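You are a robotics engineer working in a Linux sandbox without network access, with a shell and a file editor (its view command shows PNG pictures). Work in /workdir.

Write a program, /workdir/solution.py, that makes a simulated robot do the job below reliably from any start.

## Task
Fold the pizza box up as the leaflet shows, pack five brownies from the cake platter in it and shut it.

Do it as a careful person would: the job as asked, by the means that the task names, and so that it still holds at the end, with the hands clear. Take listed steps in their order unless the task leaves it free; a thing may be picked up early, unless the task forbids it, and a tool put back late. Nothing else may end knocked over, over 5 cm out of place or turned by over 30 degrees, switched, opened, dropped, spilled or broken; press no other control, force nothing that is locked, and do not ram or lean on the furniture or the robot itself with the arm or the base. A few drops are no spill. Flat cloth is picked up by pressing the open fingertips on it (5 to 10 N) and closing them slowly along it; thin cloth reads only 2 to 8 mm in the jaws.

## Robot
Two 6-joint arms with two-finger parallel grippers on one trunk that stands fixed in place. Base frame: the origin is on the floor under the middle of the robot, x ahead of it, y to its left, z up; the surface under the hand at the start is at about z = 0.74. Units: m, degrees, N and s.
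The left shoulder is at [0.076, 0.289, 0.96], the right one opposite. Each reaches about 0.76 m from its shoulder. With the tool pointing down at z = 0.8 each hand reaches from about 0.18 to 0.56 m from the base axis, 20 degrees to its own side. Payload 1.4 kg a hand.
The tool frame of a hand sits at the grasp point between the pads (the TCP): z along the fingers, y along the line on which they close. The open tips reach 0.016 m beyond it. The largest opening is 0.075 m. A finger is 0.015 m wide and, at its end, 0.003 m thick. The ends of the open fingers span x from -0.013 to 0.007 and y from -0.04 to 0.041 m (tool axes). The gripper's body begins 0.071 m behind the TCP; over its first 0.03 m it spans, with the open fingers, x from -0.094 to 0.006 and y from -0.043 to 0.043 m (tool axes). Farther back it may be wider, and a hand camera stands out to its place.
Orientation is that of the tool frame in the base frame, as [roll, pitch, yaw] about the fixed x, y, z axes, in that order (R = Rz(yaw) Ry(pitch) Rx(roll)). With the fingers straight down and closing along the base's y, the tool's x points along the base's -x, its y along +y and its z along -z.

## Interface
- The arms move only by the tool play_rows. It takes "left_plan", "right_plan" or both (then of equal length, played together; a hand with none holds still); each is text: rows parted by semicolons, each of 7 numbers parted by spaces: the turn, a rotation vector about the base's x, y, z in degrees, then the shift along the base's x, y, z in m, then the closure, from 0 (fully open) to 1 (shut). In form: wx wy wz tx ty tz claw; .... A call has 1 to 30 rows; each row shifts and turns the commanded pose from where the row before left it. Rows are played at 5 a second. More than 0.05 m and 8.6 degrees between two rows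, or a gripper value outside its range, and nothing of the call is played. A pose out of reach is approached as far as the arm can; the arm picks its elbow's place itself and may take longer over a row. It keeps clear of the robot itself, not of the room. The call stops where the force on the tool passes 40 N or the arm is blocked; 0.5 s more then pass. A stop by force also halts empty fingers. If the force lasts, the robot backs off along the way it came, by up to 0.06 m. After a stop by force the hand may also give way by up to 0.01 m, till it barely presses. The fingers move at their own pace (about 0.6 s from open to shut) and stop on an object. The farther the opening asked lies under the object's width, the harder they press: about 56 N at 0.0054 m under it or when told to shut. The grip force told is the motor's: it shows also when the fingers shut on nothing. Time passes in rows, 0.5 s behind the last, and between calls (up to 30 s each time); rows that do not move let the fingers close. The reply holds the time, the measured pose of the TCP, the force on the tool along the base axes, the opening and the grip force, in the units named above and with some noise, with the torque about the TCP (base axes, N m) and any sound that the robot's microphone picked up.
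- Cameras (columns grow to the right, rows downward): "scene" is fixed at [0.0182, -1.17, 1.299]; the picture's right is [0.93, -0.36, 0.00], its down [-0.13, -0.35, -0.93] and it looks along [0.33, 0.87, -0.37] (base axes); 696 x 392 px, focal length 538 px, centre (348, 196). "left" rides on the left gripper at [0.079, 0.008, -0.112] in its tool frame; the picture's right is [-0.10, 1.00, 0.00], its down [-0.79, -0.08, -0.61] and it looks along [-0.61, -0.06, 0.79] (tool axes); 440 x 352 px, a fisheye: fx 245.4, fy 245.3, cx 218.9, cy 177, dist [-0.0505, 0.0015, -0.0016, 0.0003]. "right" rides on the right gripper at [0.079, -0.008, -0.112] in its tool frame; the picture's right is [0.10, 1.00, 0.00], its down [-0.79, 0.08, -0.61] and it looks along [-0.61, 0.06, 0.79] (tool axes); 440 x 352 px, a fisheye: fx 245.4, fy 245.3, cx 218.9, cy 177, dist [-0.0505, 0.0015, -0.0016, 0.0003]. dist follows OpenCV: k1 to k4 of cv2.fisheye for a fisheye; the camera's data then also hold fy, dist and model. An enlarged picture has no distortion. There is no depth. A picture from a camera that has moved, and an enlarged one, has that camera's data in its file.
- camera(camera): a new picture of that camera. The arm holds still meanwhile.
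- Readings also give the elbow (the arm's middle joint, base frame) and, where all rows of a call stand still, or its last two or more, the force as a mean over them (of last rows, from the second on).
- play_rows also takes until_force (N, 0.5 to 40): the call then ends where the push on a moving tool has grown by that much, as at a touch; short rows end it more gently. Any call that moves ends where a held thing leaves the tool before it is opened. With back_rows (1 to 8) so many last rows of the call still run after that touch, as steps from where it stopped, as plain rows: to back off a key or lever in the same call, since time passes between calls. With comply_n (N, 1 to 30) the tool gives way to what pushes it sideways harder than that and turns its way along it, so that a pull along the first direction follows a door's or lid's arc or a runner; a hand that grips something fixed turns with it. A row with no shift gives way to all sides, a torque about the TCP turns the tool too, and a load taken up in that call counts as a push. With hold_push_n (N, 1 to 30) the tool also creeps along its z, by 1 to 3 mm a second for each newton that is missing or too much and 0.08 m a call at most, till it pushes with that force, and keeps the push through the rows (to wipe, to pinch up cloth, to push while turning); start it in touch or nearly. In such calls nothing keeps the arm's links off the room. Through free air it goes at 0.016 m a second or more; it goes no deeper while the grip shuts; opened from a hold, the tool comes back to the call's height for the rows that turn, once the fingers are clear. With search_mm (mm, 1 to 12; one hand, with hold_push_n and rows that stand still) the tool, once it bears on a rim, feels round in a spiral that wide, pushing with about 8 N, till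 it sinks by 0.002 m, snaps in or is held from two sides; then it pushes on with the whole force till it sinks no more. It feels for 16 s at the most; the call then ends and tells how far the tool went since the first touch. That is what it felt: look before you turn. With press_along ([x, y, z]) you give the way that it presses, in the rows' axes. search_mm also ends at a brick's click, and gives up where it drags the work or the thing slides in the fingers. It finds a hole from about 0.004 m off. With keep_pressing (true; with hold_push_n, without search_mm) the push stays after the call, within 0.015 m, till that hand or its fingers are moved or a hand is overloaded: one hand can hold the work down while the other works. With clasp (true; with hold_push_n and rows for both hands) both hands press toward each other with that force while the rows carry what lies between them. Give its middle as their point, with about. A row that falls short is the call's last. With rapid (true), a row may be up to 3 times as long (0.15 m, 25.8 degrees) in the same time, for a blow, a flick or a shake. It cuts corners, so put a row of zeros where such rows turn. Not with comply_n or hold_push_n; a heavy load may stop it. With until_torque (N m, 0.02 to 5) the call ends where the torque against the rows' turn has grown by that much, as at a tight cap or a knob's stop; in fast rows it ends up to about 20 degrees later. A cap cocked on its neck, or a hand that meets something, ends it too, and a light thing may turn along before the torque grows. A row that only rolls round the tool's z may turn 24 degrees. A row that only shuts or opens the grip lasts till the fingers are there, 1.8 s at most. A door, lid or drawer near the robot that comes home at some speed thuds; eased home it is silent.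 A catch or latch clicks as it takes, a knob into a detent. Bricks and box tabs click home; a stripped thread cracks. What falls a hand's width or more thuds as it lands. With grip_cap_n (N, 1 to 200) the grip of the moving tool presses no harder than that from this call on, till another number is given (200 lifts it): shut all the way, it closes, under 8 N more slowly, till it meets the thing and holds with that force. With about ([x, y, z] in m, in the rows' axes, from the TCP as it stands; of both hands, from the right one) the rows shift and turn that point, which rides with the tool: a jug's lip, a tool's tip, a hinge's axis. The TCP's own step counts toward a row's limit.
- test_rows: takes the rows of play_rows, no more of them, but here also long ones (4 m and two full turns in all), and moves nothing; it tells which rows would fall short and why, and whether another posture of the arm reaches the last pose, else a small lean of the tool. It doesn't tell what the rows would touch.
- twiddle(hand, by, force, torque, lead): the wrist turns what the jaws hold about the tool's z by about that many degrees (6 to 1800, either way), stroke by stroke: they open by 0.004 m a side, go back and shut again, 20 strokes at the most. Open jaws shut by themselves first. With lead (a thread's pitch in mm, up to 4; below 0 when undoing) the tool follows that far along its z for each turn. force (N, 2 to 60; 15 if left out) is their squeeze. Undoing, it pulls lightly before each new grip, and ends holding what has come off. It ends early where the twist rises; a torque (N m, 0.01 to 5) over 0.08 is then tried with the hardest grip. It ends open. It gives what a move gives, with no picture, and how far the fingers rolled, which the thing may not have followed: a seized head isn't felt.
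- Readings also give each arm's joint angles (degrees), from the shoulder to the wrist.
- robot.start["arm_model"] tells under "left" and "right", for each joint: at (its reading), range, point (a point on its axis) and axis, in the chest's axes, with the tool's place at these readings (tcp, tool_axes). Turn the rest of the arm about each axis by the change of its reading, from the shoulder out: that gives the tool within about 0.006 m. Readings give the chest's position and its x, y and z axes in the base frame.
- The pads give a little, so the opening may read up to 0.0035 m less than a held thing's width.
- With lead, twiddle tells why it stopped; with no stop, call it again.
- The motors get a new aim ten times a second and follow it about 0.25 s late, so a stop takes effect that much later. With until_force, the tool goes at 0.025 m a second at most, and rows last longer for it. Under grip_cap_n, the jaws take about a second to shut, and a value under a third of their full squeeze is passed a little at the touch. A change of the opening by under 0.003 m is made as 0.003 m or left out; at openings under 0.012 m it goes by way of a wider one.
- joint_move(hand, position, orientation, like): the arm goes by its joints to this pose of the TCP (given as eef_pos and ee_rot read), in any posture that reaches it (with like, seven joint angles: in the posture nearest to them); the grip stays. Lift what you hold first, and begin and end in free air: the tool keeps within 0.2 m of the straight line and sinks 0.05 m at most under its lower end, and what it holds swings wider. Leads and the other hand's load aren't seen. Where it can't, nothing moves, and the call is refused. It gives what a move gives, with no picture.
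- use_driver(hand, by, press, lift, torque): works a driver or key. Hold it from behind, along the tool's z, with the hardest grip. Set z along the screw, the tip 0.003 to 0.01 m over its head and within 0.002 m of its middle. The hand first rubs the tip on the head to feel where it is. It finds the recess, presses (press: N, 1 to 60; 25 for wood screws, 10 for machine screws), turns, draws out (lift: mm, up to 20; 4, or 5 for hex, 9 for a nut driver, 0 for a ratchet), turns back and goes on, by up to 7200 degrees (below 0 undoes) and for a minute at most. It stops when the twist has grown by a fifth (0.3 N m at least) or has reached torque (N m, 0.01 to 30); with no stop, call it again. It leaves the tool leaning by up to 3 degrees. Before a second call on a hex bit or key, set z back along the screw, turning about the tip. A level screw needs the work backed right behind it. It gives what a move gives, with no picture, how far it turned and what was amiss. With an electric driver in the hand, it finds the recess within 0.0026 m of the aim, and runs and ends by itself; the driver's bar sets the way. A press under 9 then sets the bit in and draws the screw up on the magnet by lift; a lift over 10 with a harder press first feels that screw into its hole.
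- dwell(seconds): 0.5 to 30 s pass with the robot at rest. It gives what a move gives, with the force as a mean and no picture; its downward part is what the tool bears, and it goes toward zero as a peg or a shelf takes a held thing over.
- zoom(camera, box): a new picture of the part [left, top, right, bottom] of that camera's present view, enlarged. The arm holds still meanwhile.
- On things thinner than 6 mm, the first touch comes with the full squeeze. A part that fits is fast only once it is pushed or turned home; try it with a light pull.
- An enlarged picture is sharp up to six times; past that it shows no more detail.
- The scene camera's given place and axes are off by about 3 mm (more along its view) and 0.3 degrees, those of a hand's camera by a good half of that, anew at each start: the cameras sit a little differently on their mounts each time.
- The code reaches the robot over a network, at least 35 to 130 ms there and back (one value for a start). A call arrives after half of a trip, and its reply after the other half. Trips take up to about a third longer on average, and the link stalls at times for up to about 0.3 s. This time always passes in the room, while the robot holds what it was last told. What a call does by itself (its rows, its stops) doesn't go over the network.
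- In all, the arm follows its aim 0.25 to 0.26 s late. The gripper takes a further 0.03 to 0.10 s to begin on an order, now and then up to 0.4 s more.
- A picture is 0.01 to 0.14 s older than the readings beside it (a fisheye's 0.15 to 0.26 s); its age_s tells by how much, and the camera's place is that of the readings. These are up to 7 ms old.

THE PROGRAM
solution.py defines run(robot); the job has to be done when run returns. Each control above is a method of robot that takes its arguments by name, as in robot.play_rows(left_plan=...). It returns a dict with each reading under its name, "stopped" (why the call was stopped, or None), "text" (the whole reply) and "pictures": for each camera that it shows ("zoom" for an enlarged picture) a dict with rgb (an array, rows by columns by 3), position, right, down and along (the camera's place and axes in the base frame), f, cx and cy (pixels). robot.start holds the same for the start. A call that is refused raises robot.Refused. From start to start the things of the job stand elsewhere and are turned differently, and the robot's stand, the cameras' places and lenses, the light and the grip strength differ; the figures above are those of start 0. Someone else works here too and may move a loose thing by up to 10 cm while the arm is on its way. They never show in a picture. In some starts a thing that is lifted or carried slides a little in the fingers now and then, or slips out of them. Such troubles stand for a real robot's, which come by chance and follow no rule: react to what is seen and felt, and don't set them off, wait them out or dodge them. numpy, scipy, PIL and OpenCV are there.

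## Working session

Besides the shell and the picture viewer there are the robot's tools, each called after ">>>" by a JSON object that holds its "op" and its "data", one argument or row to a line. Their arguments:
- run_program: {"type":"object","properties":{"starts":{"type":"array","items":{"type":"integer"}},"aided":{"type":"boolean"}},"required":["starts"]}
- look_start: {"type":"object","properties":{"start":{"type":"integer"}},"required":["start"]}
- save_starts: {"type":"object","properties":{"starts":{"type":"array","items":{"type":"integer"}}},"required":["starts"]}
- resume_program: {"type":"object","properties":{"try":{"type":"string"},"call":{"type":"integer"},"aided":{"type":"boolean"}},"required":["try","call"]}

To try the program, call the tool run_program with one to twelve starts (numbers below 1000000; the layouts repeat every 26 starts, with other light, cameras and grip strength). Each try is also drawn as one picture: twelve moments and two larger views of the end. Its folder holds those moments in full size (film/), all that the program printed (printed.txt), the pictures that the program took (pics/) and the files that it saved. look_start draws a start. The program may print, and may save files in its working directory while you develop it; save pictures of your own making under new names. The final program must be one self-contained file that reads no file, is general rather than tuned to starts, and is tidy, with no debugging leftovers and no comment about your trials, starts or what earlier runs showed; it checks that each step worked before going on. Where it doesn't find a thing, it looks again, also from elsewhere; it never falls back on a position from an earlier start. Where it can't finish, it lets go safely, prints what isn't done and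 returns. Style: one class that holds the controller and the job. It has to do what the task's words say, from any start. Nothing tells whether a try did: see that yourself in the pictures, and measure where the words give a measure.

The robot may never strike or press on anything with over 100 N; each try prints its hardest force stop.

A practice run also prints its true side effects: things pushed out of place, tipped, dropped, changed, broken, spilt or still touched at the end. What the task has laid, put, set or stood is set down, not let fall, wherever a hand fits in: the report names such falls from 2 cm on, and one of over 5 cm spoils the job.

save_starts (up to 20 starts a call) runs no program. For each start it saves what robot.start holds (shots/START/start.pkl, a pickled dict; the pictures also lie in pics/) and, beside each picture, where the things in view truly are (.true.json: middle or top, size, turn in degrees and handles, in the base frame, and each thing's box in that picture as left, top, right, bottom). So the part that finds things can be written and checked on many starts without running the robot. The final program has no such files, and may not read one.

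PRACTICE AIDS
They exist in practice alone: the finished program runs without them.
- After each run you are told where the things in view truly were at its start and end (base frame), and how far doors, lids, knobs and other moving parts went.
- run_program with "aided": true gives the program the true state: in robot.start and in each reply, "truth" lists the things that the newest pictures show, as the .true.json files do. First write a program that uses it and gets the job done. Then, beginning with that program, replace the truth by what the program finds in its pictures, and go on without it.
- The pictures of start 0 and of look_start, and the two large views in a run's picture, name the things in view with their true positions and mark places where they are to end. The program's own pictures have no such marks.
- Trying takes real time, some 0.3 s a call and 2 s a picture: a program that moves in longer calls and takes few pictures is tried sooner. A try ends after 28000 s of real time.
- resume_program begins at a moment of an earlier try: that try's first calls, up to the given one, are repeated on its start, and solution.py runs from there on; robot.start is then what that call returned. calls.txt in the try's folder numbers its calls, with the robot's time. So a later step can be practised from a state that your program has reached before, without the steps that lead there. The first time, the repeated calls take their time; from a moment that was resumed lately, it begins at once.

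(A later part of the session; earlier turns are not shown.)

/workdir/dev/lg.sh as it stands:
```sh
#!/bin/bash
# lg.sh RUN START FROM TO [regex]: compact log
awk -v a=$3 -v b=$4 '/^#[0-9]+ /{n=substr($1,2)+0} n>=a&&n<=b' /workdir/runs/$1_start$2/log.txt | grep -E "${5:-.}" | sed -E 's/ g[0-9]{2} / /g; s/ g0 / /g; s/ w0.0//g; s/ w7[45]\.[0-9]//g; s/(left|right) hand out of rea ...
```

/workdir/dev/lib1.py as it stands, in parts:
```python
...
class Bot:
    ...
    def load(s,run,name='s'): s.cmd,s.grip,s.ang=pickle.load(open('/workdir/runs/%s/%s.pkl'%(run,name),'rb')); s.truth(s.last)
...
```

View /tmp/a.png

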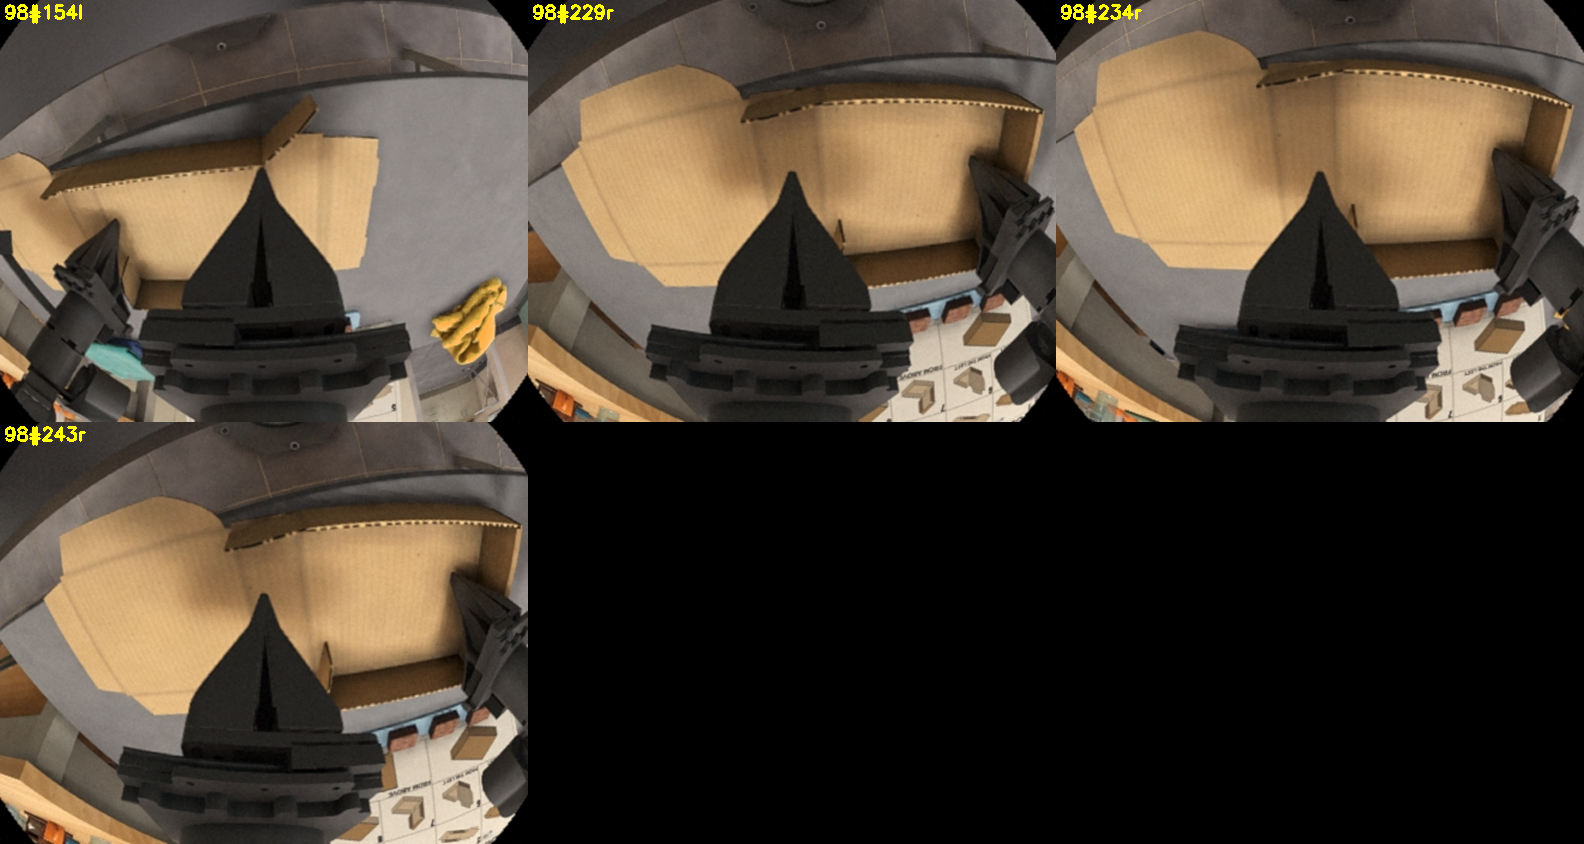

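```bash
cd /workdir; sed -n 25,260p src/b_see.py
```

```text
def lifted(way, height):
    """The same pose, so much higher and touching nothing."""
    return way._replace(tcp=way.tcp + height * Z, wrench=0 * way.wrench)


class PizzaBoxJob:
    """Estimates where the box and the hands truly are, moves the soft arms, and does the job."""

    def __init__(self, robot):
        self.robot, self.reading = robot, robot.start
        self.root = {hand: vec(0.06, y, 0) + robot.start['chest position'] for hand, y in zip(HANDS, (0.3, -0.3))}
        self.state = np.zeros(TILT + 1)
        self.state[BOX] = 0.4, 0, 0
        self.spread = np.diag(np.r_[ARM_SPREAD, ARM_SPREAD, 0.2, 0.2, 0.5, [0.003] * len(HINGES), WOBBLE_SPREAD, 0] ** 2)
        self.sighted, self.loose, self.clicks, self.holding = set(), [], 0, False
        self.table_edge = self.platter_edge = None
        self.lag, self.shy = {hand: np.zeros(6) for hand in HANDS}, dict.fromkeys(HANDS, 0.003)
        self.least_bend = dict.fromkeys(HANDS, 8)
        self.aim, self.command, self.joints, self.gain, self.bracing = {}, {}, {}, {}, set()
        for hand in HANDS:
            self.rebase(hand, self.width(hand), stopped=True)

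    # ------------------------------------------------------------ where things are

    def width(self, hand):
        return self.reading[hand + '_grip_width']

    def read_pose(self, hand):
        return (np.array(self.reading[hand + '_eef_pos']),
                Rotation.from_euler('xyz', self.reading[hand + '_ee_rot'], degrees=True).as_matrix())

    def true_pose(self, hand, state=None, loaded=False):
        """The TCP's pose in the base frame, with the arm's errors taken out of the reading."""
        errors = (self.state if state is None else state)[ARM[hand]]
        q = inverse(self.root[hand], *self.read_pose(hand))[0]
        jacobian, weight = forward(self.root[hand], q)[2:4]
        q = q + errors[:6] + errors[6:12] * weight
        if loaded:
            q = q + FLEX * jacobian.T @ np.r_[self.reading[hand + '_contact_force'], self.reading[hand + '_ft_torque']] / STIFFNESS
        return forward(self.root[hand] + errors[12:15], q)[:2]

    def box_frame(self, state=None):
        x, y, yaw, tilt = (self.state if state is None else state)[np.r_[BOX, TILT]]
        level = spin(yaw * Z)
        axes = level @ spin(-tilt * X)
        return vec(x, y, TABLE) + (level - axes) @ (0.103 * Y), axes

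    def in_box(self, hand, tip):
        """Where a point of the tool is in the box frame, and the tool's orientation there."""
        tcp, tool = self.true_pose(hand, loaded=True)
        origin, axes = self.box_frame()
        return (tcp + tool @ tip - origin) @ axes, axes.T @ tool

    def angle(self, hinge):
        return np.degrees(self.state[FOLDS][HINGES.index(hinge)])

    def doubt(self, hinge):
        index = FOLDS.start + HINGES.index(hinge)
        return np.degrees(np.sqrt(self.spread[index, index]))

    def reset(self, index, value, spread):
        """Put a fresh guess in the place of a part of the state."""
        index = np.atleast_1d(np.arange(len(self.state))[index])
        self.state[index] = value
        self.spread[index, :] = self.spread[:, index] = 0
        self.spread[index, index] = np.square(spread)

    def expect(self, hinge, degrees, spread):
        self.reset(FOLDS.start + HINGES.index(hinge), np.radians(degrees), np.radians(spread))

    def disturb(self, shift=0.006, degrees=2):
        """The box has been touched and may have slid by about so much."""
        self.spread[BOX, BOX] += np.diag(vec(shift, shift, np.radians(degrees)) ** 2)
        self.spread[FOLDS, FOLDS] += np.diag(np.radians(1.5 * (self.state[FOLDS] > 0.1)) ** 2)

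    def mount(self, hand, picture, state):
        """The camera's place and axes in the tool frame."""
        tcp, tool = self.read_pose(hand)
        errors = state[ARM[hand]]
        axes = tool.T @ np.stack([picture['right'], picture['down'], picture['along']], 1)
        return (picture['position'] - tcp) @ tool + errors[15:18], spin(errors[18:21]) @ axes

    def eye(self, hand, picture, state):
        """The camera's place and axes in the base frame."""
        tcp, tool = self.true_pose(hand, state, loaded=np.any(self.aim[hand].wrench))
        place, axes = self.mount(hand, picture, state)
        return tcp + tool @ place + state[WOBBLE][:3], spin(state[WOBBLE][3:]) @ tool @ axes

    def eye_in_box(self, hand, picture, state):
        place, axes = self.eye(hand, picture, state)
        origin, box = self.box_frame(state)
        return (place - origin) @ box, box.T @ axes

    def slopes(self, function, state, hand):
        """Derivatives of a function of the state, by the entries that bear on this hand's camera."""
        value = function(state)
        result = np.zeros((len(value), len(state)))
        for index in np.r_[ARM[hand], BOX, WOBBLE, TILT]:
            nudged = state.copy()
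            nudged[index] += 1e-5
            result[:, index] = (function(nudged) - value) / 1e-5
        return result

    def solve(self, state, slopes, misses, weights):
        """One step of the iterated Kalman filter: the state and spread that explain the misses at state."""
        information = slopes.T @ (slopes * weights[:, None])
        spread = np.linalg.solve(np.eye(len(state)) + self.spread @ information, self.spread)
        step = spread @ (slopes.T @ (weights * (misses + slopes @ (state - self.state))))
        return self.state + step, (spread + spread.T) / 2

    def learn_fingertips(self, hand, picture):
        """Calibrate the camera's mount on the two fingertips, if both are seen against the card."""
        tips = np.array([[0.0058, side * (self.width(hand) / 2 + 0.002), 0.0148] for side in (-1, 1)])

        def pixels(state):
            place, axes = self.mount(hand, picture, state)
            return project(picture, (tips - place) @ axes).ravel()

        planes = colour_planes(picture['rgb'])
        found = [find_fingertip(planes, pixel) for pixel in pixels(self.state).reshape(2, 2)]
        if all(pixel is not None for pixel in found):
            misses = np.ravel(found) - pixels(self.state)
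            if np.abs(misses).max() < 11:
                self.state, self.spread = self.solve(self.state, self.slopes(pixels, self.state, hand), misses,
                                                     1 / vec(2, 1, 2, 1) ** 2)

    def fit(self, hand, picture, state, reaches):
        """Fit the box's outline to a picture, from a first guess: state, spread, share and count of matches."""
        planes = colour_planes(picture['rgb'])
        spread = self.spread
        for reach in reaches:
            place, axes = self.eye_in_box(hand, picture, state)
            shape = fold_blank(state[FOLDS])
            panel, point, aside, along, bare = outline_from(shape, place)
            panel, point, aside, along = panel[bare], point[bare], aside[bare], along[bare]
            pixel = project(picture, (point - place) @ axes)
            gradient = np.stack([project(picture, (point + 1e-5 * e - place) @ axes) - pixel for e in np.eye(3)], -1) / 1e-5
            normal = np.einsum('nij,nj->ni', gradient, along)[:, ::-1] * [-1, 1]
            normal *= (np.sign(np.einsum('ni,nij,nj->n', normal, gradient, aside)) / np.linalg.norm(normal, axis=1))[:, None]
            offset, found, clear = find_edges(planes, pixel, normal, reach)
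            if found.sum() < 12:
                return state, spread, 0, 0
            pull = np.einsum('ni,nij->nj', normal, gradient)[found]
            panel, point, offset = panel[found], point[found], offset[found]

            def pose(trial):
                moved, turned = self.eye_in_box(hand, picture, trial)
                return np.r_[moved, rotvec_of(turned @ axes.T)]

            slopes = -np.c_[pull, cross(point - place, pull)] @ self.slopes(pose, state, hand)
            for number, hinge in enumerate(HINGES):
                rotation, shift = shape[0][number + 1], shape[1][number + 1]
                swing = cross(rotation @ cross(PANELS[hinge].outward, Z), point - rotation @ PANELS[hinge].hinge - shift)
                slopes[:, FOLDS.start + number] = (pull * swing).sum(1) * MOVED_BY[panel, number]
            better = state
            for _ in range(3):
                left = offset - slopes @ (better - state)
                weights = 1 / (1 + (left / (reach / 4)) ** 2) / max(1.2, reach / 2) ** 2
                better, spread = self.solve(state, slopes, offset, weights)
            state = better
        matches = np.sum(np.abs(left) < 1.5)
        return state, spread, matches / max(np.sum(clear | found), 1), matches

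    def from_above(self, hand, picture, height, corner, size, pitch):
        """The picture as laid on a level plane: rows run along the base's x and columns along its y."""
        place, axes = self.eye(hand, picture, self.state)
        rows, columns = np.indices(size)
        points = np.stack([corner[0] + rows * pitch, corner[1] + columns * pitch, np.full(size, TABLE + height)], -1)
        pixels = project(picture, (points - place) @ axes).astype(np.float32)
        return cv2.remap(picture['rgb'], pixels[..., 0], pixels[..., 1], cv2.INTER_LINEAR)

    def search(self, hand, picture):
        """Guesses of the state, with the box wherever on the table its shape matches the picture best."""
        pitch, corner, half = 0.005, vec(-0.3, -0.85), 90
        _, warmth, light = colour_planes(self.from_above(hand, picture, CARD, corner, (280, 340), pitch))
        evidence = np.where(warmth > 0.13, 1, np.where(light > DARK, -1, 0)).astype(np.float32)
        eye = self.eye_in_box(hand, picture, self.state)[0]
        grid = np.stack([*(np.indices((2 * half + 1,) * 2) - half) * pitch, np.zeros((2 * half + 1,) * 2)], -1)
        shadow = np.isfinite(cast(fold_blank(self.state[FOLDS]), eye, grid.reshape(-1, 3) - eye))
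        shadow = shadow.reshape(grid.shape[:2]).astype(np.float32)
        template = 2 * shadow - cv2.dilate(shadow, np.ones((9, 9)))
        guesses = []
        for yaw in range(-60, 61, 4):
            turned = cv2.warpAffine(template, cv2.getRotationMatrix2D((half, half), yaw, 1), template.shape)
            _, score, _, (column, row) = cv2.minMaxLoc(cv2.matchTemplate(evidence, turned, cv2.TM_CCORR))
            guesses.append((score, *(corner + (vec(row, column) + half) * pitch), np.radians(yaw)))
        return max(guesses)[1:]

    def scan(self, hand, picture, state, hinge):
        """Try all the angles that a hinge may have: the one whose silhouette and edges agree best with the picture,
        and how sure that is."""
        _, warmth, light = colour_planes(picture['rgb'])
        contrast = cv2.morphologyEx(np.log(light + 20), cv2.MORPH_GRADIENT, np.ones((4, 4)))
        edginess = (np.minimum(contrast / 0.25, 1) - 0.45) * (cv2.erode(warmth, np.ones((7, 7))) > 0.1)
        place, axes = self.eye_in_box(hand, picture, state)
        number, steps = HINGES.index(hinge), np.linspace(-3, 3, 61)
        angles = np.clip(self.angle(hinge) + self.doubt(hinge) * steps, -40 * ('ear' in hinge), 178)
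        shapes = [fold_blank(np.where(np.arange(len(HINGES)) == number, angle, state[FOLDS])) for angle in np.radians(angles)]
        moved = MOVED_BY[RIM_PANEL, number]
        owner = RIM_PANEL[moved]
        edges, insets = ([apply(turns[owner], points[moved]) + shifts[owner] - place for turns, shifts in shapes]
                         for points in (RIM_POINT, RIM_POINT - 0.002 * RIM_OUT))
        rays = np.concatenate(insets)[::3]
        pixels = project(picture, rays @ axes)
        evidence = np.where(sample(warmth, pixels) > 0.13, 1, np.where(sample(light, pixels) > DARK, -1, 0))
        scores = vec(*(evidence @ np.isfinite(cast(shape, place, rays)) / 2
                       + 2 * sample(edginess, project(picture, edge @ axes)) @ (cast(shape, place, edge) > 0.96)
                       for shape, edge in zip(shapes, edges))) - steps ** 2
        best = angles[scores.argmax()]
        return best, np.sqrt(np.average((angles - best) ** 2, weights=np.exp((scores - scores.max()) / 2)) + 9)

    def without_gripper(self, hand, picture):
        """The picture with the hand's own fingers and body blacked out."""
        rgb, (place, axes) = picture['rgb'].copy(), self.mount(hand, picture, self.state)
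        for side in (-1, 1):
            corners = (FINGER + self.width(hand) / 2 * Y) * [1, side, 1]
            edges = np.linspace(corners[:, None], corners, 9).reshape(-1, 3)
            cv2.fillConvexPoly(rgb, cv2.convexHull(project(picture, (edges - place) @ axes).astype(np.int32)), 0)
        rgb[250:, 90:375] = 0
        return {**picture, 'rgb': rgb}

    def observe(self, hand, picture):
        """Update the estimate from a picture. Tells whether the box was found in it."""
        picture = self.without_gripper(hand, picture)
        self.reset(WOBBLE, 0, WOBBLE_SPREAD)
        kept = self.state, self.spread
        for anew in (True,) if hand not in self.sighted else (False, True):
            self.state, self.spread, state = (part.copy() for part in (*kept, kept[0]))
            if anew:
                state[BOX] = self.search(hand, picture)
                if hand in self.sighted or not self.sighted or np.linalg.norm((state - self.state)[BOX] * [1, 1, 0.3]) > 0.06:
                    self.reset(BOX, state[BOX], vec(0.03, 0.03, 0.1))
            state = self.fit(hand, picture, state, (28, 20, 12, 7) if anew else (14, 8, 5))[0]
            for hinge in HINGES:
                if self.doubt(hinge) > 5:
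```

```bash
cd /workdir; sed -n 260,275p src/b_see.py; cat /tmp/pc.py | head -30; grep -h "crease" runs/10[01]_start*/log.txt runs/09[6-9]_start*/log.txt | grep -E "[nf][BF]E=1[0-9][0-9]|nBE=[0-9]{2} |fBE=[0-9]{2} " | grep -v "[nf]S=1[56]" | sed -E 's/.*crease:[0-9]+ //; s/ w0.0 g[0-9]+//' | grep -E "nBE" | head -30
```

```text
                if self.doubt(hinge) > 5:
                    self.expect(hinge, *self.scan(hand, picture, state, hinge))
                    state[FOLDS][HINGES.index(hinge)] = np.radians(self.angle(hinge))
            state, spread, share, matches = self.fit(hand, picture, state, (7, 4, 3, 3))
            if share > (0.6 if anew else 0.5) and matches > (50 if anew else 25):
                self.state, self.spread = state, spread
                self.sighted.add(hand)
                return True
        self.state, self.spread = kept
        return False

    def find_brownies(self, hand, picture, height, near, reach):
        """The brownies that lie so high over the table, within reach (x, y) of a place: x, y, yaw and certainty."""
        pitch, corner = 0.002, near - reach - BROWNIE[0]
        view = self.from_above(hand, picture, height + BROWNIE[2], corner, tuple((2 * (near - corner) / pitch).astype(int)), pitch)
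        return find_squares(find_cake(view), round(BROWNIE[0] / pitch)) * [pitch, pitch, 1, 1] + [*corner, 0, 0]
import sys,json,glob,os; sys.path.insert(0,'/workdir/dev')
from ov import *
def shots(run,st):
    """(call, hand, job, picture) for each camera call"""
    d='/workdir/runs/%s_start%s/'%(run,st)
    T=pickle.load(open(d+'trace.pkl','rb')); S=[pickle.loads(v) for v in pickle.load(open(d+'snaps.pkl','rb')).values()]
    C=[(n,k['camera'],r) for n,name,k,r in T if name=='camera']
    F=sorted(f for f in glob.glob(d+'pics/*.png') if 'scene' not in f); F=F[len(F)-len(C):]
    for (n,h,r),f in zip(C,F):
        s=max((s for s in S if s['n']<n),key=lambda s:s['n'],default=None)
        if s is None or h not in s['gain']: continue
        j=Dev.__new__(Dev); j.__dict__.update(s); j.aim={a:Way(*w) for a,w in s['aim'].items()}; j.out=sys.stdout
        p={k:np.array(v) if isinstance(v,list) else v for k,v in json.load(open(f[:-4]+'.json')).items()}
        p['rgb']=develop(cv2.imread(f)[...,::-1],j.gain[h])
        yield n,h,j,p
B378,22,0.0 nBE=147 nS=92 fS=83 |r -81,-62,36 F1,-1,1 
nBE=172 |r -82,-56,25 F2,-0,2 
nBE=166 nS=85 |r -80,-55,32 F1,-0,-0 
nBE=172 |r -82,-55,26 F3,-0,-0 
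nBE=164 nS=85 |r -79,-57,32 F0,0,0 
nBE=172 |r -82,-55,26 F3,-1,1 
nBE=166 nS=86 |r -79,-53,30 F2,0,-1 
nBE=172 |r -82,-55,26 F3,-1,0 
nBE=166 nS=85 |r -79,-55,30 F2,1,-0 
nBE=172 |r -83,-55,25 F2,-1,0 
B383,4,0.0 nBE=167 nS=84 |r -81,-59,28 F1,-1,0 
nBE=172 |r -81,-52,30 F3,1,0 
B371,-7,-2.0 nBE=160 nS=86 |r -77,-56,34 F-0,-1,0 
nBE=172 |r -81,-53,27 F3,-1,0 
nBE=162 nS=85 |r -77,-57,31 F1,-1,1 
nBE=172 |r -80,-55,27 F4,-1,1 
B366,5,1.0 nBE=162 nS=86 |r -78,-52,35 F-0,-1,1 
B359,11,0.0 nBE=172 |r -81,-53,28 F3,-0,1 
B374,-8,-2.0 nBE=162 nS=86 |r -78,-56,29 F1,-0,-0 
nBE=172 |r -82,-53,29 F2,-1,-1 
B381,-1,-2.0 nBE=163 nS=86 |r -78,-55,31 F1,-1,0 
nBE=172 nS=90 |r -82,-57,25 F2,-2,-0 
B353,2,-8.0 nBE=44 nS=93 |r -93,-121,39 F3,-9,8 
```

```bash
cd /workdir; cat src/h_pack.py; W=150 dev/lg.sh 101 64 323 464 "place|pick|carry|MISS|STOP|slip|left the" | cut -c1-150 | awk 'NR%1==0' | grep -n -i "stop\|miss\|left\|thud" | head -20; grep -n -i "thud" runs/101_start64/log.txt | cut -c1-250
```

```text
    # ------------------------------------------------------------ packing the brownies

    # Two columns of slots: X, the Y where a brownie comes down, and the Y that it is then moved up to.
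    SLOTS = [(x, *ys) for ys in ((-0.045, -0.059), (0.012, -0.009), (0.055, 0.041)) for x in (0.04, -0.04)]
    GENTLE = 2.8                                           # the force that holds a brownie without a dent

    def easiest(self, choices, clear=True, least=-np.inf):
        """The choice whose waypoints are best within reach and clear of the box, or None if none scores the least."""
        rim, best = self.obstacles(), (least, None)
        for choice in sorted(choices, key=lambda choice: choice.cost):
            if 12 - choice.cost > best[0]:
                ways = stack(choice.phases())
                margin = min(self.margin(choice.hand, ways).min(), self.leeway(ways, rim).min() if clear else np.inf)
                best = max(best, (min(margin, 12, 3 * margin) - choice.cost, choice), key=lambda entry: entry[0])
        return best[1]

    @staticmethod
    def astride(spot, heading, pitch, short, width, up=0.0):
        """The jaws are astride of a brownie that stands on spot, their tips so far short of its middle."""
        tool = attitude(heading, pitch)
        tip = spot + (up + 0.001 + 0.007 * sin(pitch)) * Z - short * turn(Z, heading)[:, 0]
        return Way(tip - tool @ TIP, tool, width, np.zeros(6))

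    def pick_ways(self, heading, pitch, short, spot):
        """Waypoints to look at a brownie from higher up and from close by, to stand astride of it and to lift it."""
        at = partial(self.astride, spot, heading, pitch, short)
        return [self.astride(spot, heading, pitch, short + 0.06 * sin(pitch) ** 2, 0.07, 0.11), at(0.07, 0.04), at(0.07), at(0.047, 0.032)]

    def place_ways(self, heading, pitch, short, slot):
        """Waypoints to bring a brownie over a slot, down, up to its neighbour and to let go."""
        origin, axes = self.box_frame()
        down, home = (origin + axes @ vec(slot[0], y, CARD) for y in slot[1:])
        return [self.astride(spot, heading + np.degrees(self.state[BOX][2]), pitch, short, width, up) for spot, width, up in (
            (down, 0.047, 0.085), (down, 0.047, 0.005), (home, 0.047, 0.004), (home, 0.047, 0.001), (home, 0.062, 0.001))]

    def spot_brownie(self, hand, near, reach):
        """Look for the brownie that is nearest to a spot: its spot and yaw, and how its spot shifts with its height."""
        picture = self.snap(hand)
        found = self.find_brownies(hand, picture, near[2] - TABLE, near[:2], vec(reach, reach))
        found = found[(found[:, 3] > 0.6) & (self.is_inside(found) == self.is_inside(near[None]))]
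        if not len(found):
            return None
        x, y, yaw, _ = found[np.linalg.norm(found[:, :2] - near[:2], axis=1).argmin()]
        ray = self.eye(hand, picture, self.state)[0] - vec(x, y, near[2] + BROWNIE[2])
        return vec(x, y, near[2]), yaw, ray / ray[2]

    def pick(self, spot, yaw):
        """Lift the brownie that is near a spot. Tells which hand holds it and how, or None."""
        boxed = self.is_inside(spot[None])[0]              # in the box, its neighbours lie along Y
        for _ in range(3):
            turns = (0,) if spot[0] > self.platter_edge else (0, 90, -90)
            choice = self.easiest([
                Choice(0.12 * pitch + 0.4 * abs(skew) + 500 * short + 0.01 * abs(quarter) + 8 * boxed * abs(cos(yaw + quarter)), hand,
                       partial(self.pick_ways, yaw + quarter + skew, pitch, short, spot))
                for hand, quarter, skew, pitch, short in product(HANDS, turns, (0, 7, -7, 14, -14), range(8, 57, 6), (0, 0.009))], least=-30)
            if not choice:
                return None
            hand, grip = choice.hand, choice.phases.args[:3]
            self.park(OTHER[hand])
            self.glide(hand, choice.phases()[0], 0.01)
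            first = self.spot_brownie(hand, spot, 0.03 if boxed else 0.12)
            if not first:
                return None
            planned, (spot, yaw, slope) = vec(*spot[:2], yaw / 400), first
            if np.abs(planned - [*spot[:2], yaw / 400]).max() > 0.03:
                continue
            self.settle({hand: self.pick_ways(*grip, spot)[1:2]}, 0.004)
            second = self.spot_brownie(hand, spot, 0.04)
            if not second:
                continue
            parallax = second[2] - slope                   # the two views differ if the hand's height is not as reckoned
            rise = np.clip(parallax @ (spot - second[0]) / (parallax @ parallax + 0.1), -0.008, 0.008)
            if np.linalg.norm(spot - second[0] - rise * parallax) > 0.014:
                continue
            spot = second[0] + second[2] * [rise, rise, np.clip(rise, -0.004, 0.002)]
            _, close, around, up = self.pick_ways(*grip, spot)
            self.settle({hand: [close]}, 0.003)
            self.move({hand: [around]}, step=0.015, still=1)
            self.set_jaws(hand, 0, self.GENTLE)
            if self.width(hand) > 0.0455:                  # they have stalled by rubbing on the platter
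                self.set_jaws(hand, 0, self.GENTLE + 1)
            if self.holds(hand):
                self.settle({hand: [gripping(up)]}, 0.008, step=0.02)
                if self.holds(hand):
                    return hand, *grip[1:]
            self.set_jaws(hand, around.width, self.GENTLE)
            self.move({hand: [lifted(around, 0.075)]}, grip_cap_n=200)
        return None

    def set_jaws(self, hand, width, cap):
        """Tell the jaws an opening in one go: part of the way shut, they would squeeze a soft thing too hard."""
        self.move({hand: [self.aim[hand]._replace(width=width)] * 2}, step=1, still=2, grip_cap_n=cap)

    def holds(self, hand):
        return 0.034 < self.width(hand) < 0.053

    def carry_ways(self, start, above, share, height, aside):
        """Waypoints to carry a brownie at some height to beside the box, with this share of the hand's turn, and then
        over the wall to a waypoint. It crosses the wall from so far aside of that waypoint."""
        origin, axes = self.box_frame()
        along = (above.tcp + above.tool @ TIP - origin) @ axes[:, 1] + aside
        beside = self.way(vec(0.16, along, height), axes.T @ between(start, above, share).tool, above.width)
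        begin, over = (lifted(way, max((to.tcp + to.tool @ TIP - way.tcp - way.tool @ TIP)[2], 0))
                       for way, to in ((start, beside), (beside, above)))
        return [between(*ends, part) for ends in ((begin, beside), (over, above)) for part in np.linspace(0, 1, 5)]

    def carry(self, hand, above):
        """Take the brownie that a hand holds to a waypoint over the box. It stays low till it is beside the box."""
        start = self.aim[hand]._replace(width=above.width)
        if self.in_box(hand, TIP)[0][0] > 0.15:
            ways = self.easiest([
                Choice(100 * height + 30 * aside - share, hand, partial(self.carry_ways, start, above, share, height, aside * SIDE[hand]))
                for share, height, aside in product((0, 0.3, 0.6, 1), (0.045, 0.065, 0.09, 0.13), (0, 0.04, 0.08, 0.13, 0.19))]).phases()
            self.move({hand: [gripping(ways[0]), gripping(ways[4])]})
            over = ways[5]
        else:
            over = self.over_the_box(hand, above)[0]
        if self.holds(hand):
            self.settle({hand: [gripping(over)]}, 0.01, step=0.025)
            self.settle({hand: [gripping(above)]}, 0.005)

    def place(self, hand, picked, short, slot):
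        """Set the brownie that a hand holds, picked at some pitch, down in a slot."""
        choice = self.easiest([Choice(0.2 * abs(pitch - picked) + 0.1 * pitch, hand, partial(self.place_ways, heading, pitch, short, slot))
                               for heading, pitch in product((90, -90), range(0, 46, 5))])
        above, down, *home, released = choice.phases()
        self.carry(hand, above)
        if self.holds(hand):
            self.move({hand: [gripping(down)]}, step=0.02, still=1)
            self.move({hand: [gripping(way) for way in home]}, step=0.01, still=1)
        self.set_jaws(hand, released.width, self.GENTLE)
        self.move({hand: [lifted(self.aim[hand], 0.08)]}, grip_cap_n=200)
        self.disturb(0.002, 0.5)

    def on_floor(self, brownies):
        """Where brownies (rows that begin with x, y) are in the box frame."""
        origin, axes = self.box_frame()
        return (brownies[:, :2] - origin[:2]) @ axes[:2, :2]

    def is_inside(self, brownies):
        return np.abs(self.on_floor(brownies)).max(1) < 0.09

    def is_packed(self, brownies):
        """Which brownies lie in one of the box's columns, clear of where the lid's wings and flap go."""
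        across, along = self.on_floor(brownies).T
        return (np.abs(np.abs(across) - 0.04) < 0.02) & (np.abs(along + 0.008) < 0.069)

    def look_in(self, hand):
        """The brownies that are seen in the box."""
        choice = self.easiest([Choice(0.1 * pitch + 2 * np.linalg.norm(rotvec_of(attitude(heading) @ self.aim[hand].tool.T)), hand,
                                      lambda tool=attitude(heading, pitch): [self.way(NONE, tool, OPEN, 0.21 * Z)])
                               for heading, pitch in product((90, 45, 0, -45, -90), (0, 10, 20, 30))])
        self.glide(hand, choice.phases()[0])
        found = self.find_brownies(hand, self.look(hand), CARD, self.state[BOX][:2], vec(0.11, 0.11))
        return found[self.is_inside(found)]

    def note_brownies(self, hand, picture):
        """Add the brownies that a picture shows outside the box to those that are known."""
        for brownie in self.find_brownies(hand, self.without_gripper(hand, picture), PLATTER, vec(0.48, 0), vec(0.3, 0.42)):
            if brownie[3] > 0.6 and not self.is_inside(brownie[None])[0]:
                self.loose = [known for known in self.loose if np.linalg.norm(known[:2] - brownie[:2]) > 0.042] + [brownie]

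    def seek_brownies(self):
        """Look over the platter and the table with both hands; if no brownie shows, look along the box's sides, too."""
        self.loose, middle = [], self.state[BOX][0]
        for views in ([(min(self.platter_edge - 0.17, 0.48), 0.1, 0.24, -10, 35), (0.33, 0.1, 0.24, -10, 0)],
                      [(middle + 0.14, 0.19, 0.2, -80, 0), (max(middle - 0.12, 0.27), 0.22, 0.2, -80, 0)]):
            for hand, view in product(HANDS, views):
                self.overhead(hand, *view)
                self.note_brownies(hand, self.snap(hand))
            if self.loose:
                return

    def pack(self):
        """Bring brownies into the box till five are seen in it. Those that land out of line are moved, a few times."""
        inside, self.loose, tidied = np.zeros((0, 4)), [], 0
        for _ in range(18):
            taken = self.on_floor(inside[self.is_packed(inside) | (tidied > 3)])
            free = [slot for slot in self.SLOTS if np.all(np.any(np.abs(taken - slot[:2]) > (0.062, 0.046), 1))]
            astray = inside[~self.is_packed(inside) & (inside[:, 3] > 0.6) & (tidied <= 3)]
            if len(taken) >= 5:
                return
            if not self.loose and not len(astray):
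                self.seek_brownies()
            self.loose.sort(key=lambda brownie: -brownie[1])
            if not free or not (self.loose or len(astray)):
                break
            x, y, yaw, _ = astray[0] if len(astray) else self.loose.pop()
            tidied += len(astray) > 0
            held = self.pick(vec(x, y, TABLE + (PLATTER if x > self.platter_edge else 0.002)), yaw)
            if held:
                self.place(*held, free[0])
            inside = self.look_in(held[0] if held else 'left' if y > 0 else 'right')
        if len(inside) < 5:
            raise GiveUp('only %d brownies are in the box' % len(inside))
1:#333 pick |r 208,-247,96 w71.2 F-2,-1,-2 stopped in row 8 (right hand): the arm was blocked; the commanded pose is now the measured one
16:#354 pick |r 205,-172,95 w71.6 F-2,-1,-1 stopped in row 10 (right hand): the arm was blocked; the commanded pose is now the measured one
21:MISS r 33
23:#362 pick |r 210,-166,7 w68.8 F1,1,0 ol passed its limit at 40 N (the readings are from after the stop); the commanded pose is now the measured one
25:MISS r 59
29:#369 pick |r 202,-172,15 w70.0 F-0,-1,3 ol passed its limit at 40 N (the readings are from after the stop); the commanded pose is now the measured one
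30:#370 pick |r 192,-177,65 w70.0 F-2,-2,-1 ol passed its limit at 40 N (the readings are from after the stop); the commanded pose is now the measured on
```

```bash
cd /workdir; W=175 dev/lg.sh 101 64 352 420 | sed -E 's/\(the readings are.*//; s/; the commanded pose.*//; s/SEE . ok.*/SEE/' | cut -c1-140; grep -n "fall\|fell\|let" runs/101_start64/*.txt | grep -v "log.txt\|let_go\|leaflet" | head -5
```

```text
#352 look_in |r 0,-35,192 F1,2,1 
#353 look_in SEE
#354 pick |r 205,-172,95 w71.6 F-2,-1,-1 stopped in row 10 (right hand): the arm was blocked
#355 pick |r 226,-164,126 w71.6 F-4,-2,0 
#357 pick |r 251,-152,59 w71.6 F-3,-2,-1 
#358 pick |r 232,-163,34 w71.6 F-8,-5,-2 
#359 pick |r 223,-160,30 w68.8 F3,1,1 ow 3 (right hand): the arm was blocked (hand on something outside)
MISS r 33
#361 pick |r 218,-168,29 w68.8 F-19,-11,-0 
#362 pick |r 210,-166,7 w68.8 F1,1,0 ol passed its limit at 40 N 
#363 pick |r 193,-178,9 w68.8 F-22,-15,-0 
MISS r 59
#364 pick |r 194,-175,-2 w68.8 F1,1,-1 ow 1 (right hand): the arm was blocked (hand on something outside)
#365 set_jaws |r 196,-174,2 w41.6 F4,3,-0 
#366 pick |r 254,-145,55 F4,2,1 
#367 pick |r 239,-152,43 F-7,-5,-1 
#368 set_jaws |r 215,-166,10 w70.0 F-10,-6,-2 
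#369 pick |r 202,-172,15 w70.0 F-0,-1,3 ol passed its limit at 40 N 
#370 pick |r 192,-177,65 w70.0 F-2,-2,-1 ol passed its limit at 40 N 
#371 pick |r 235,-147,131 w70.0 F3,2,0 
#373 pick |r 185,-168,107 w70.0 F3,3,0 
#374 pick |r 194,-165,130 w70.0 F1,1,0 
#376 look_in |r -66,-4,173 w72.8 F2,3,0 
#377 look_in SEE r FAIL 0.52 125 anew est 305,121,0.7 FW~92(89)±1 WT~77(88)±4 IW~96(91)±4 BW~26(24)±4 FL~75(78)±8 fS~91(91)±1 fFE~84(90)±2 f
#378 overhead |r -29,-217,208 w72.8 F-0,1,0 
#379 look_in SEE
#380 park |r -15,-569,225 w72.8 F0,-1,-1 
#381 pick |l 225,-89,117 w68.8 F2,-1,1 
#383 pick |l 236,-83,52 w68.8 F-1,-0,-0 
#385 pick |l 237,-82,48 w68.8 F-1,-1,0 
#386 pick |l 238,-83,13 w68.8 F-0,0,1 
#387 set_jaws |l 238,-83,13 w40.8 g4 F-1,0,2 
#388 pick |l 233,-80,32 w40.8 g4 F-0,1,-2 
#389 pick |l 236,-81,38 w40.8 g4 F-0,-0,-1 
#390 carry |l 159,-44,42 w40.8 g4 F0,-0,-1 
#391 carry |l 159,-44,87 w40.8 g4 F-0,0,-1 
#392 carry |l -38,-46,94 w40.8 g3 F1,-1,0 
#393 place |l -41,-44,11 w40.8 g4 F-0,-0,0 
#394 place |l -40,-57,10 w40.8 g4 F-0,1,4 
#395 set_jaws |l -40,-58,8 w62.0 F-0,-0,1 
#396 place |l -41,-56,85 w62.0 F1,1,-0 
#397 look_in |l -1,-0,193 w73.6 F-2,1,-1 
#398 look_in SEE
#399 pick |l 225,-16,119 w70.4 F4,-1,0 
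#401 pick |l 235,-2,51 w70.4 F-1,0,0 
#403 pick |l 232,-5,45 w70.4 F-2,0,-0 
#404 pick |l 236,-7,50 w70.4 F-2,1,1 
#405 pick |l 241,-7,18 w70.4 F0,-0,0 
#406 set_jaws |l 239,-7,12 w43.2 g3 F1,-2,1 
#407 pick |l 238,-7,39 w43.2 g2 F-1,-1,-1 
#408 carry |l 159,12,48 w43.2 g2 F-1,-0,-0 
#409 carry |l 158,12,91 w43.2 g3 F-1,0,-2 
#410 carry |l 43,10,96 w43.2 g2 F2,-0,-0 
#411 carry |l 40,12,92 w43.2 g2 F1,-0,-1 
#412 place |l 40,12,13 w43.2 g2 F1,0,0 
#413 place |l 37,-4,7 w43.2 g2 F-1,1,0 
#414 set_jaws |l 38,-5,8 w62.4 F-1,-0,1 
#415 place |l 39,-8,87 w62.4 F-1,-0,-1 
#416 look_in |l 2,-2,193 F0,-1,-1 
#417 look_in SEE
#418 pick |l 230,61,117 w72.0 F3,-1,0 
#420 pick |l 246,72,49 w72.0 F0,-1,0 
```

```bash
cd /workdir; W=175 dev/lg.sh 101 64 323 352 | sed -E 's/\(the readings are.*//; s/; the commanded pose.*//; s/SEE . ok.*/SEE/' | cut -c1-120; W=175 dev/lg.sh 101 64 420 464 "carry|place|MISS" | cut -c1-110; python3 - <<'EOF'
import pickle,numpy as np
T=pickle.load(open('/workdir/runs/101_start64/trace.pkl','rb'))
for n,name,k,r in T:
    if n in list(range(332,340))+list(range(353,366)) and name=='play_rows':
        print(n, r['right_joint angles'], r['right_elbow'], r['right_eef_pos'], r['right_contact_force'], (r['stopped'] or '')[:30])
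EOF
```

```text
#323 press_wal |l -7,98,87 F1,0,-1 
MARK stage6 #323 WT=88 IW=91 FW=89 nBE=102 BW=24 nFE=90 nW=93 fFE=90 nS=90 FL=78 fS=91 fW=95 fBE=103
#324 overhead |l 42,-21,214 F-1,-0,-1 
#326 overhead |l 31,-25,234 F-1,1,-1 
#328 park |l 9,321,233 F1,0,0 
#329 overhead |r 39,-225,228 F1,2,0 
#331 overhead |r 22,-225,222 F-2,-1,-1 
#333 pick |r 208,-247,96 w71.2 F-2,-1,-2 stopped in row 8 (right hand): the arm was blocked
#334 pick |r 236,-238,142 w71.2 F-1,-0,-1 
#335 pick |r 224,-243,113 w71.2 F2,1,-0 
#337 pick |r 236,-241,53 w71.2 F-0,0,-0 
#339 pick |r 232,-240,43 w71.2 F-2,-1,-0 
#340 pick |r 233,-242,42 w71.2 F-1,-1,-0 
#341 pick |r 239,-238,43 w71.2 F2,2,1 
#342 pick |r 238,-237,9 w71.2 F0,1,1 
#343 set_jaws |r 238,-237,6 w45.2 g3 F1,1,2 
#344 pick |r 233,-239,29 w45.2 g2 F1,1,-2 
#345 pick |r 238,-240,41 w44.8 g2 F-1,-0,-0 
#346 carry |r 159,-128,40 w44.8 g2 F2,1,0 
#347 carry |r 158,-127,88 w45.2 g2 F-1,-1,-2 
#349 carry |r 38,-48,88 w17.2 F-0,-0,-1 
#349 carry |r 38,-48,88 w17.2 F-0,-0,-1 
#350 set_jaws |r 36,-50,88 w61.6 F0,-0,0 
#351 place |r 36,-52,168 w61.6 F-1,-4,-1 
#352 look_in |r 0,-35,192 F1,2,1 
#426 carry |l 163,12,45 w40.8 g3 F1,0,-1 
#427 carry |l 159,13,89 w40.8 g4 F-0,0,-1 
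#428 carry |l -38,9,95 w40.8 g4 F0,-0,0 
#429 carry |l -41,12,91 w40.8 g4 F-0,1,-0 
#430 place |l -39,14,13 w40.8 g3 F-0,-0,-0 
#431 place |l -42,-4,7 w40.8 g4 F-0,0,1 
#433 place |l -37,-8,88 w62.0 F-1,-1,-2 
#455 carry |r 164,-23,55 w42.4 g3 F1,0,-0 
#456 carry |r 162,-25,100 w42.4 g2 F-0,-1,-1 
#457 carry |r 43,54,97 w42.4 g3 F1,-1,0 
#458 carry |r 39,54,96 w42.4 g3 F-1,-2,-0 
#459 place |r 38,56,14 w42.4 g2 F-0,-0,1 
#460 place |r 38,48,8 w42.4 g2 F0,3,3 
#462 place |r 37,40,84 w62.4 F-1,-0,-2 
333 [24.4, 54.2, 0.0, 50.7, 55.4, 97.8, 22.9] [0.2731, -0.2031, 1.115] [0.5444, -0.0865, 0.8691] [-1.8, -0.8, -1.5] stopped in row 8 (right hand):
334 [24.1, 52.3, 0.0, 44.1, 55.7, 97.6, 22.8] [0.2691, -0.2069, 1.1218] [0.5694, -0.0777, 0.9219] [-1.1, -0.1, -1.0] 
335 [24.0, 53.8, 0.0, 47.8, 55.3, 97.5, 22.9] [0.273, -0.2051, 1.116] [0.5572, -0.0832, 0.8879] [2.2, 1.1, -0.2] 
337 [23.9, 58.5, 0.0, 52.4, 45.1, 97.6, 22.9] [0.2841, -0.2008, 1.0978] [0.5712, -0.0794, 0.8295] [-0.4, 0.4, -0.2] 
339 [24.1, 59.0, 0.0, 53.7, 43.9, 97.5, 22.7] [0.2849, -0.199, 1.0959] [0.568, -0.0781, 0.8196] [-1.8, -1.4, -0.2] 
354 [32.8, 57.3, 0.0, 45.2, 54.0, 102.3, 30.7] [0.2628, -0.169, 1.103] [0.5349, -0.01, 0.8723] [-1.8, -0.9, -0.9] stopped in row 10 (right hand)
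355 [32.7, 56.4, 0.0, 40.6, 53.4, 102.7, 30.4] [0.262, -0.17, 1.106] [0.5533, -0.0013, 0.9072] [-3.5, -1.8, 0.1] 
357 [32.5, 66.2, 0.0, 37.0, 46.0, 102.6, 30.3] [0.2811, -0.1593, 1.066] [0.5777, 0.0127, 0.8421] [-2.6, -2.3, -0.6] 
358 [32.3, 68.6, 0.0, 36.8, 48.9, 102.4, 30.4] [0.285, -0.1581, 1.056] [0.5646, 0.0027, 0.8154] [-7.9, -4.9, -1.7] 
359 [32.5, 67.1, 0.0, 41.0, 48.6, 100.6, 30.4] [0.282, -0.159, 1.063] [0.5502, 0.0019, 0.8066] [2.7, 0.9, 0.7] stopped in row 3 (right hand):
361 [32.8, 67.5, 0.0, 39.8, 48.3, 103.1, 30.8] [0.282, -0.1571, 1.061] [0.5566, 0.0013, 0.81] [-19.0, -11.0, -0.4] 
362 [32.8, 70.2, 0.0, 40.0, 50.4, 101.3, 31.5] [0.286, -0.155, 1.05] [0.5394, -0.0034, 0.7809] [0.8, 1.4, 0.3] stopped in row 2 (right hand):
363 [33.1, 69.5, 0.0, 40.4, 51.8, 102.4, 30.8] [0.2838, -0.154, 1.053] [0.5355, -0.007, 0.7849] [-21.5, -15.6, -0.3] 
364 [33.0, 71.2, 0.0, 40.1, 53.4, 102.0, 31.0] [0.286, -0.153, 1.045] [0.5255, -0.012, 0.769] [0.7, 1.0, -0.7] stopped in row 1 (right hand):
365 [33.1, 69.8, 0.0, 42.3, 52.2, 102.1, 30.9] [0.2839, -0.154, 1.0511] [0.5246, -0.0123, 0.7725] [4.2, 3.0, -0.2] 
```

View /workdir/runs/101_start64/film.png

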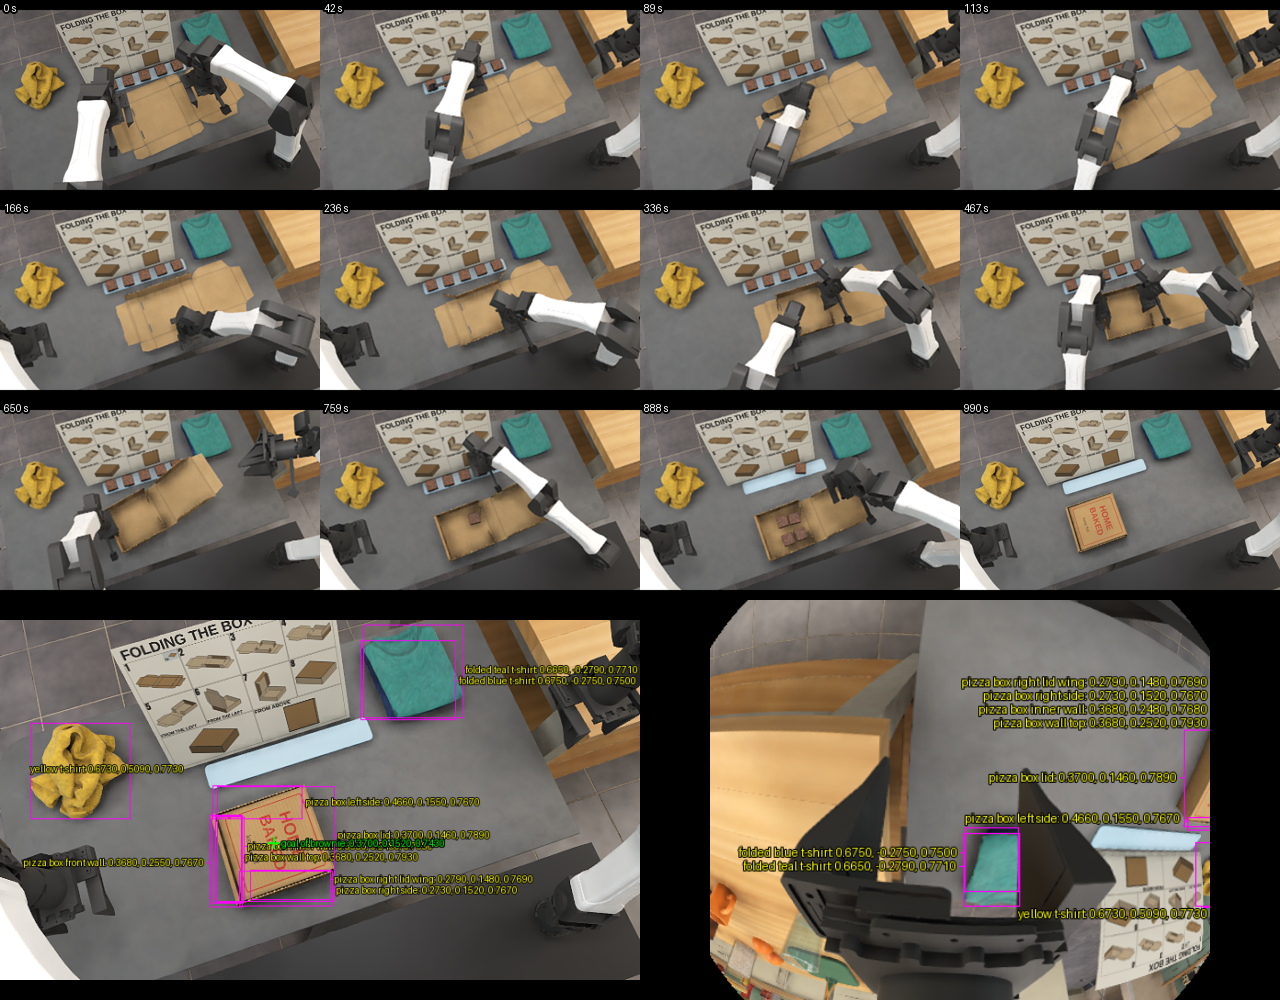

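```bash
cd /workdir; grep -n "def behind" -A14 src/*.py | cut -d- -f3-; grep -n "EAR_PUSH" src/a_head.py; grep -n "def flatten_phases" -A22 src/e_two.py | cut -d- -f2-; grep -h "MARK stage3" runs/09[6-9]_start*/log.txt runs/10[01]_start*/log.txt | grep -o "[nf]S=[0-9]*" | sort | uniq -c | tr '\n' ' '
```

```text
src/e_two.py:157:    def behind(self, hinge, angle, tool, lever, off, push, along=0):
        """The waypoint at which the shut fingers touch the back of a panel, so far from its crease."""
        panel, (rotation, shift) = PANELS[hinge], self.posed(hinge, {hinge: angle})
        tip, back = rotation @ (panel.hinge + lever * panel.outward + along * Y) + shift, -rotation[:, 2]
        tip[2] = max(tip[2] + np.interp(angle, (-10, 30), (0.008, 0)), 0.02)
        normals, distances = finger_faces(0)
        edge = (RIM_POINT[RIM_PANEL == NAMES.index(hinge)] @ rotation.T + shift - tip) @ tool + TIP
        rates = normals @ (back @ tool)
        crossings = (edge @ normals.T - distances) / np.where(np.abs(rates) < 1e-6, 1e-6, rates)
        enter, leave = np.where(rates > -1e-6, crossings, -1).max(1), np.where(rates > -1e-6, 1, crossings).min(1)
        clear = max([np.abs(back @ tool) @ vec(0.008, 0.003, 0), *leave[leave > enter]])
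        return self.way(tip + (clear + CARD / 2 + off) * back, tool, 0, force=-push * back)

    def flatten_phases(self, side, pitch, yaw):
        """Waypoints to come down behind a standing side, to push it nearly flat onto the floor, and to let it rise."""
222:EAR_PUSH = {'back': 164, 'front': 128, 'again': 168}       # how far the ears are pushed; they spring back about half way
170:    def flatten_phases(self, side, pitch, yaw):
        """Waypoints to come down behind a standing side, to push it nearly flat onto the floor, and to let it rise."""
        start, (end, press), panel = self.angle(side), SIDE_PUSH, PANELS[side]
        tool, slant = turn(X, 10) @ attitude(yaw), 8 * (side == 'far side')

        def at(angle, off=0.0, load=0):
            swing = turn(cross(panel.outward, Z), angle)
            spot = np.interp(angle, (125, 150), (0.037, 0.044)) * panel.outward - (CARD / 2 + off) * Z
            return self.way(panel.hinge + vec(0, -0.04, CARD / 2) + swing @ spot,
                            turn(Y, np.interp(angle, (90, 140), (-pitch, slant))) @ tool, 0, TIP + 0.008 * panel.outward,
                            load * (np.interp(angle, (start, 125, 143), (0.5, 4, 9)) * swing[:, 2] - np.interp(angle, (135, end), (0, press)) * Z))

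        down = self.behind(side, start - 5, turn(Y, -pitch) @ tool, 0.046, 0.007, 0, -0.04)
        return [[lifted(down, 0.06), lifted(down, 0.03), down], [at(angle, load=1) for angle in np.linspace(start, end, 9)],
                [at(135, 0.002), at(110, 0.01), at(90, 0.018)]]

    def flatten_side(self, side):
        """A side that was turned over in the jaws still leans outward: push it farther, so that it rests upright."""
        choices = [Choice(0.15 * pitch + 0.03 * abs(yaw), 'right', partial(self.flatten_phases, side, pitch, yaw), True)
                   for pitch, yaw in product((0, 12, 24), (0, -25, 25))]
        above, over, back = self.arrange(choices).phases()
        self.settle({'right': above[1:2]}, 0.004)
        self.crease('right', above[2:] + over, 0.02)
      1 fS=89       1 fS=90       2 fS=91      25 fS=92      10 fS=93       8 fS=94       1 nS=86       1 nS=92      11 nS=93      34 nS=94 
```

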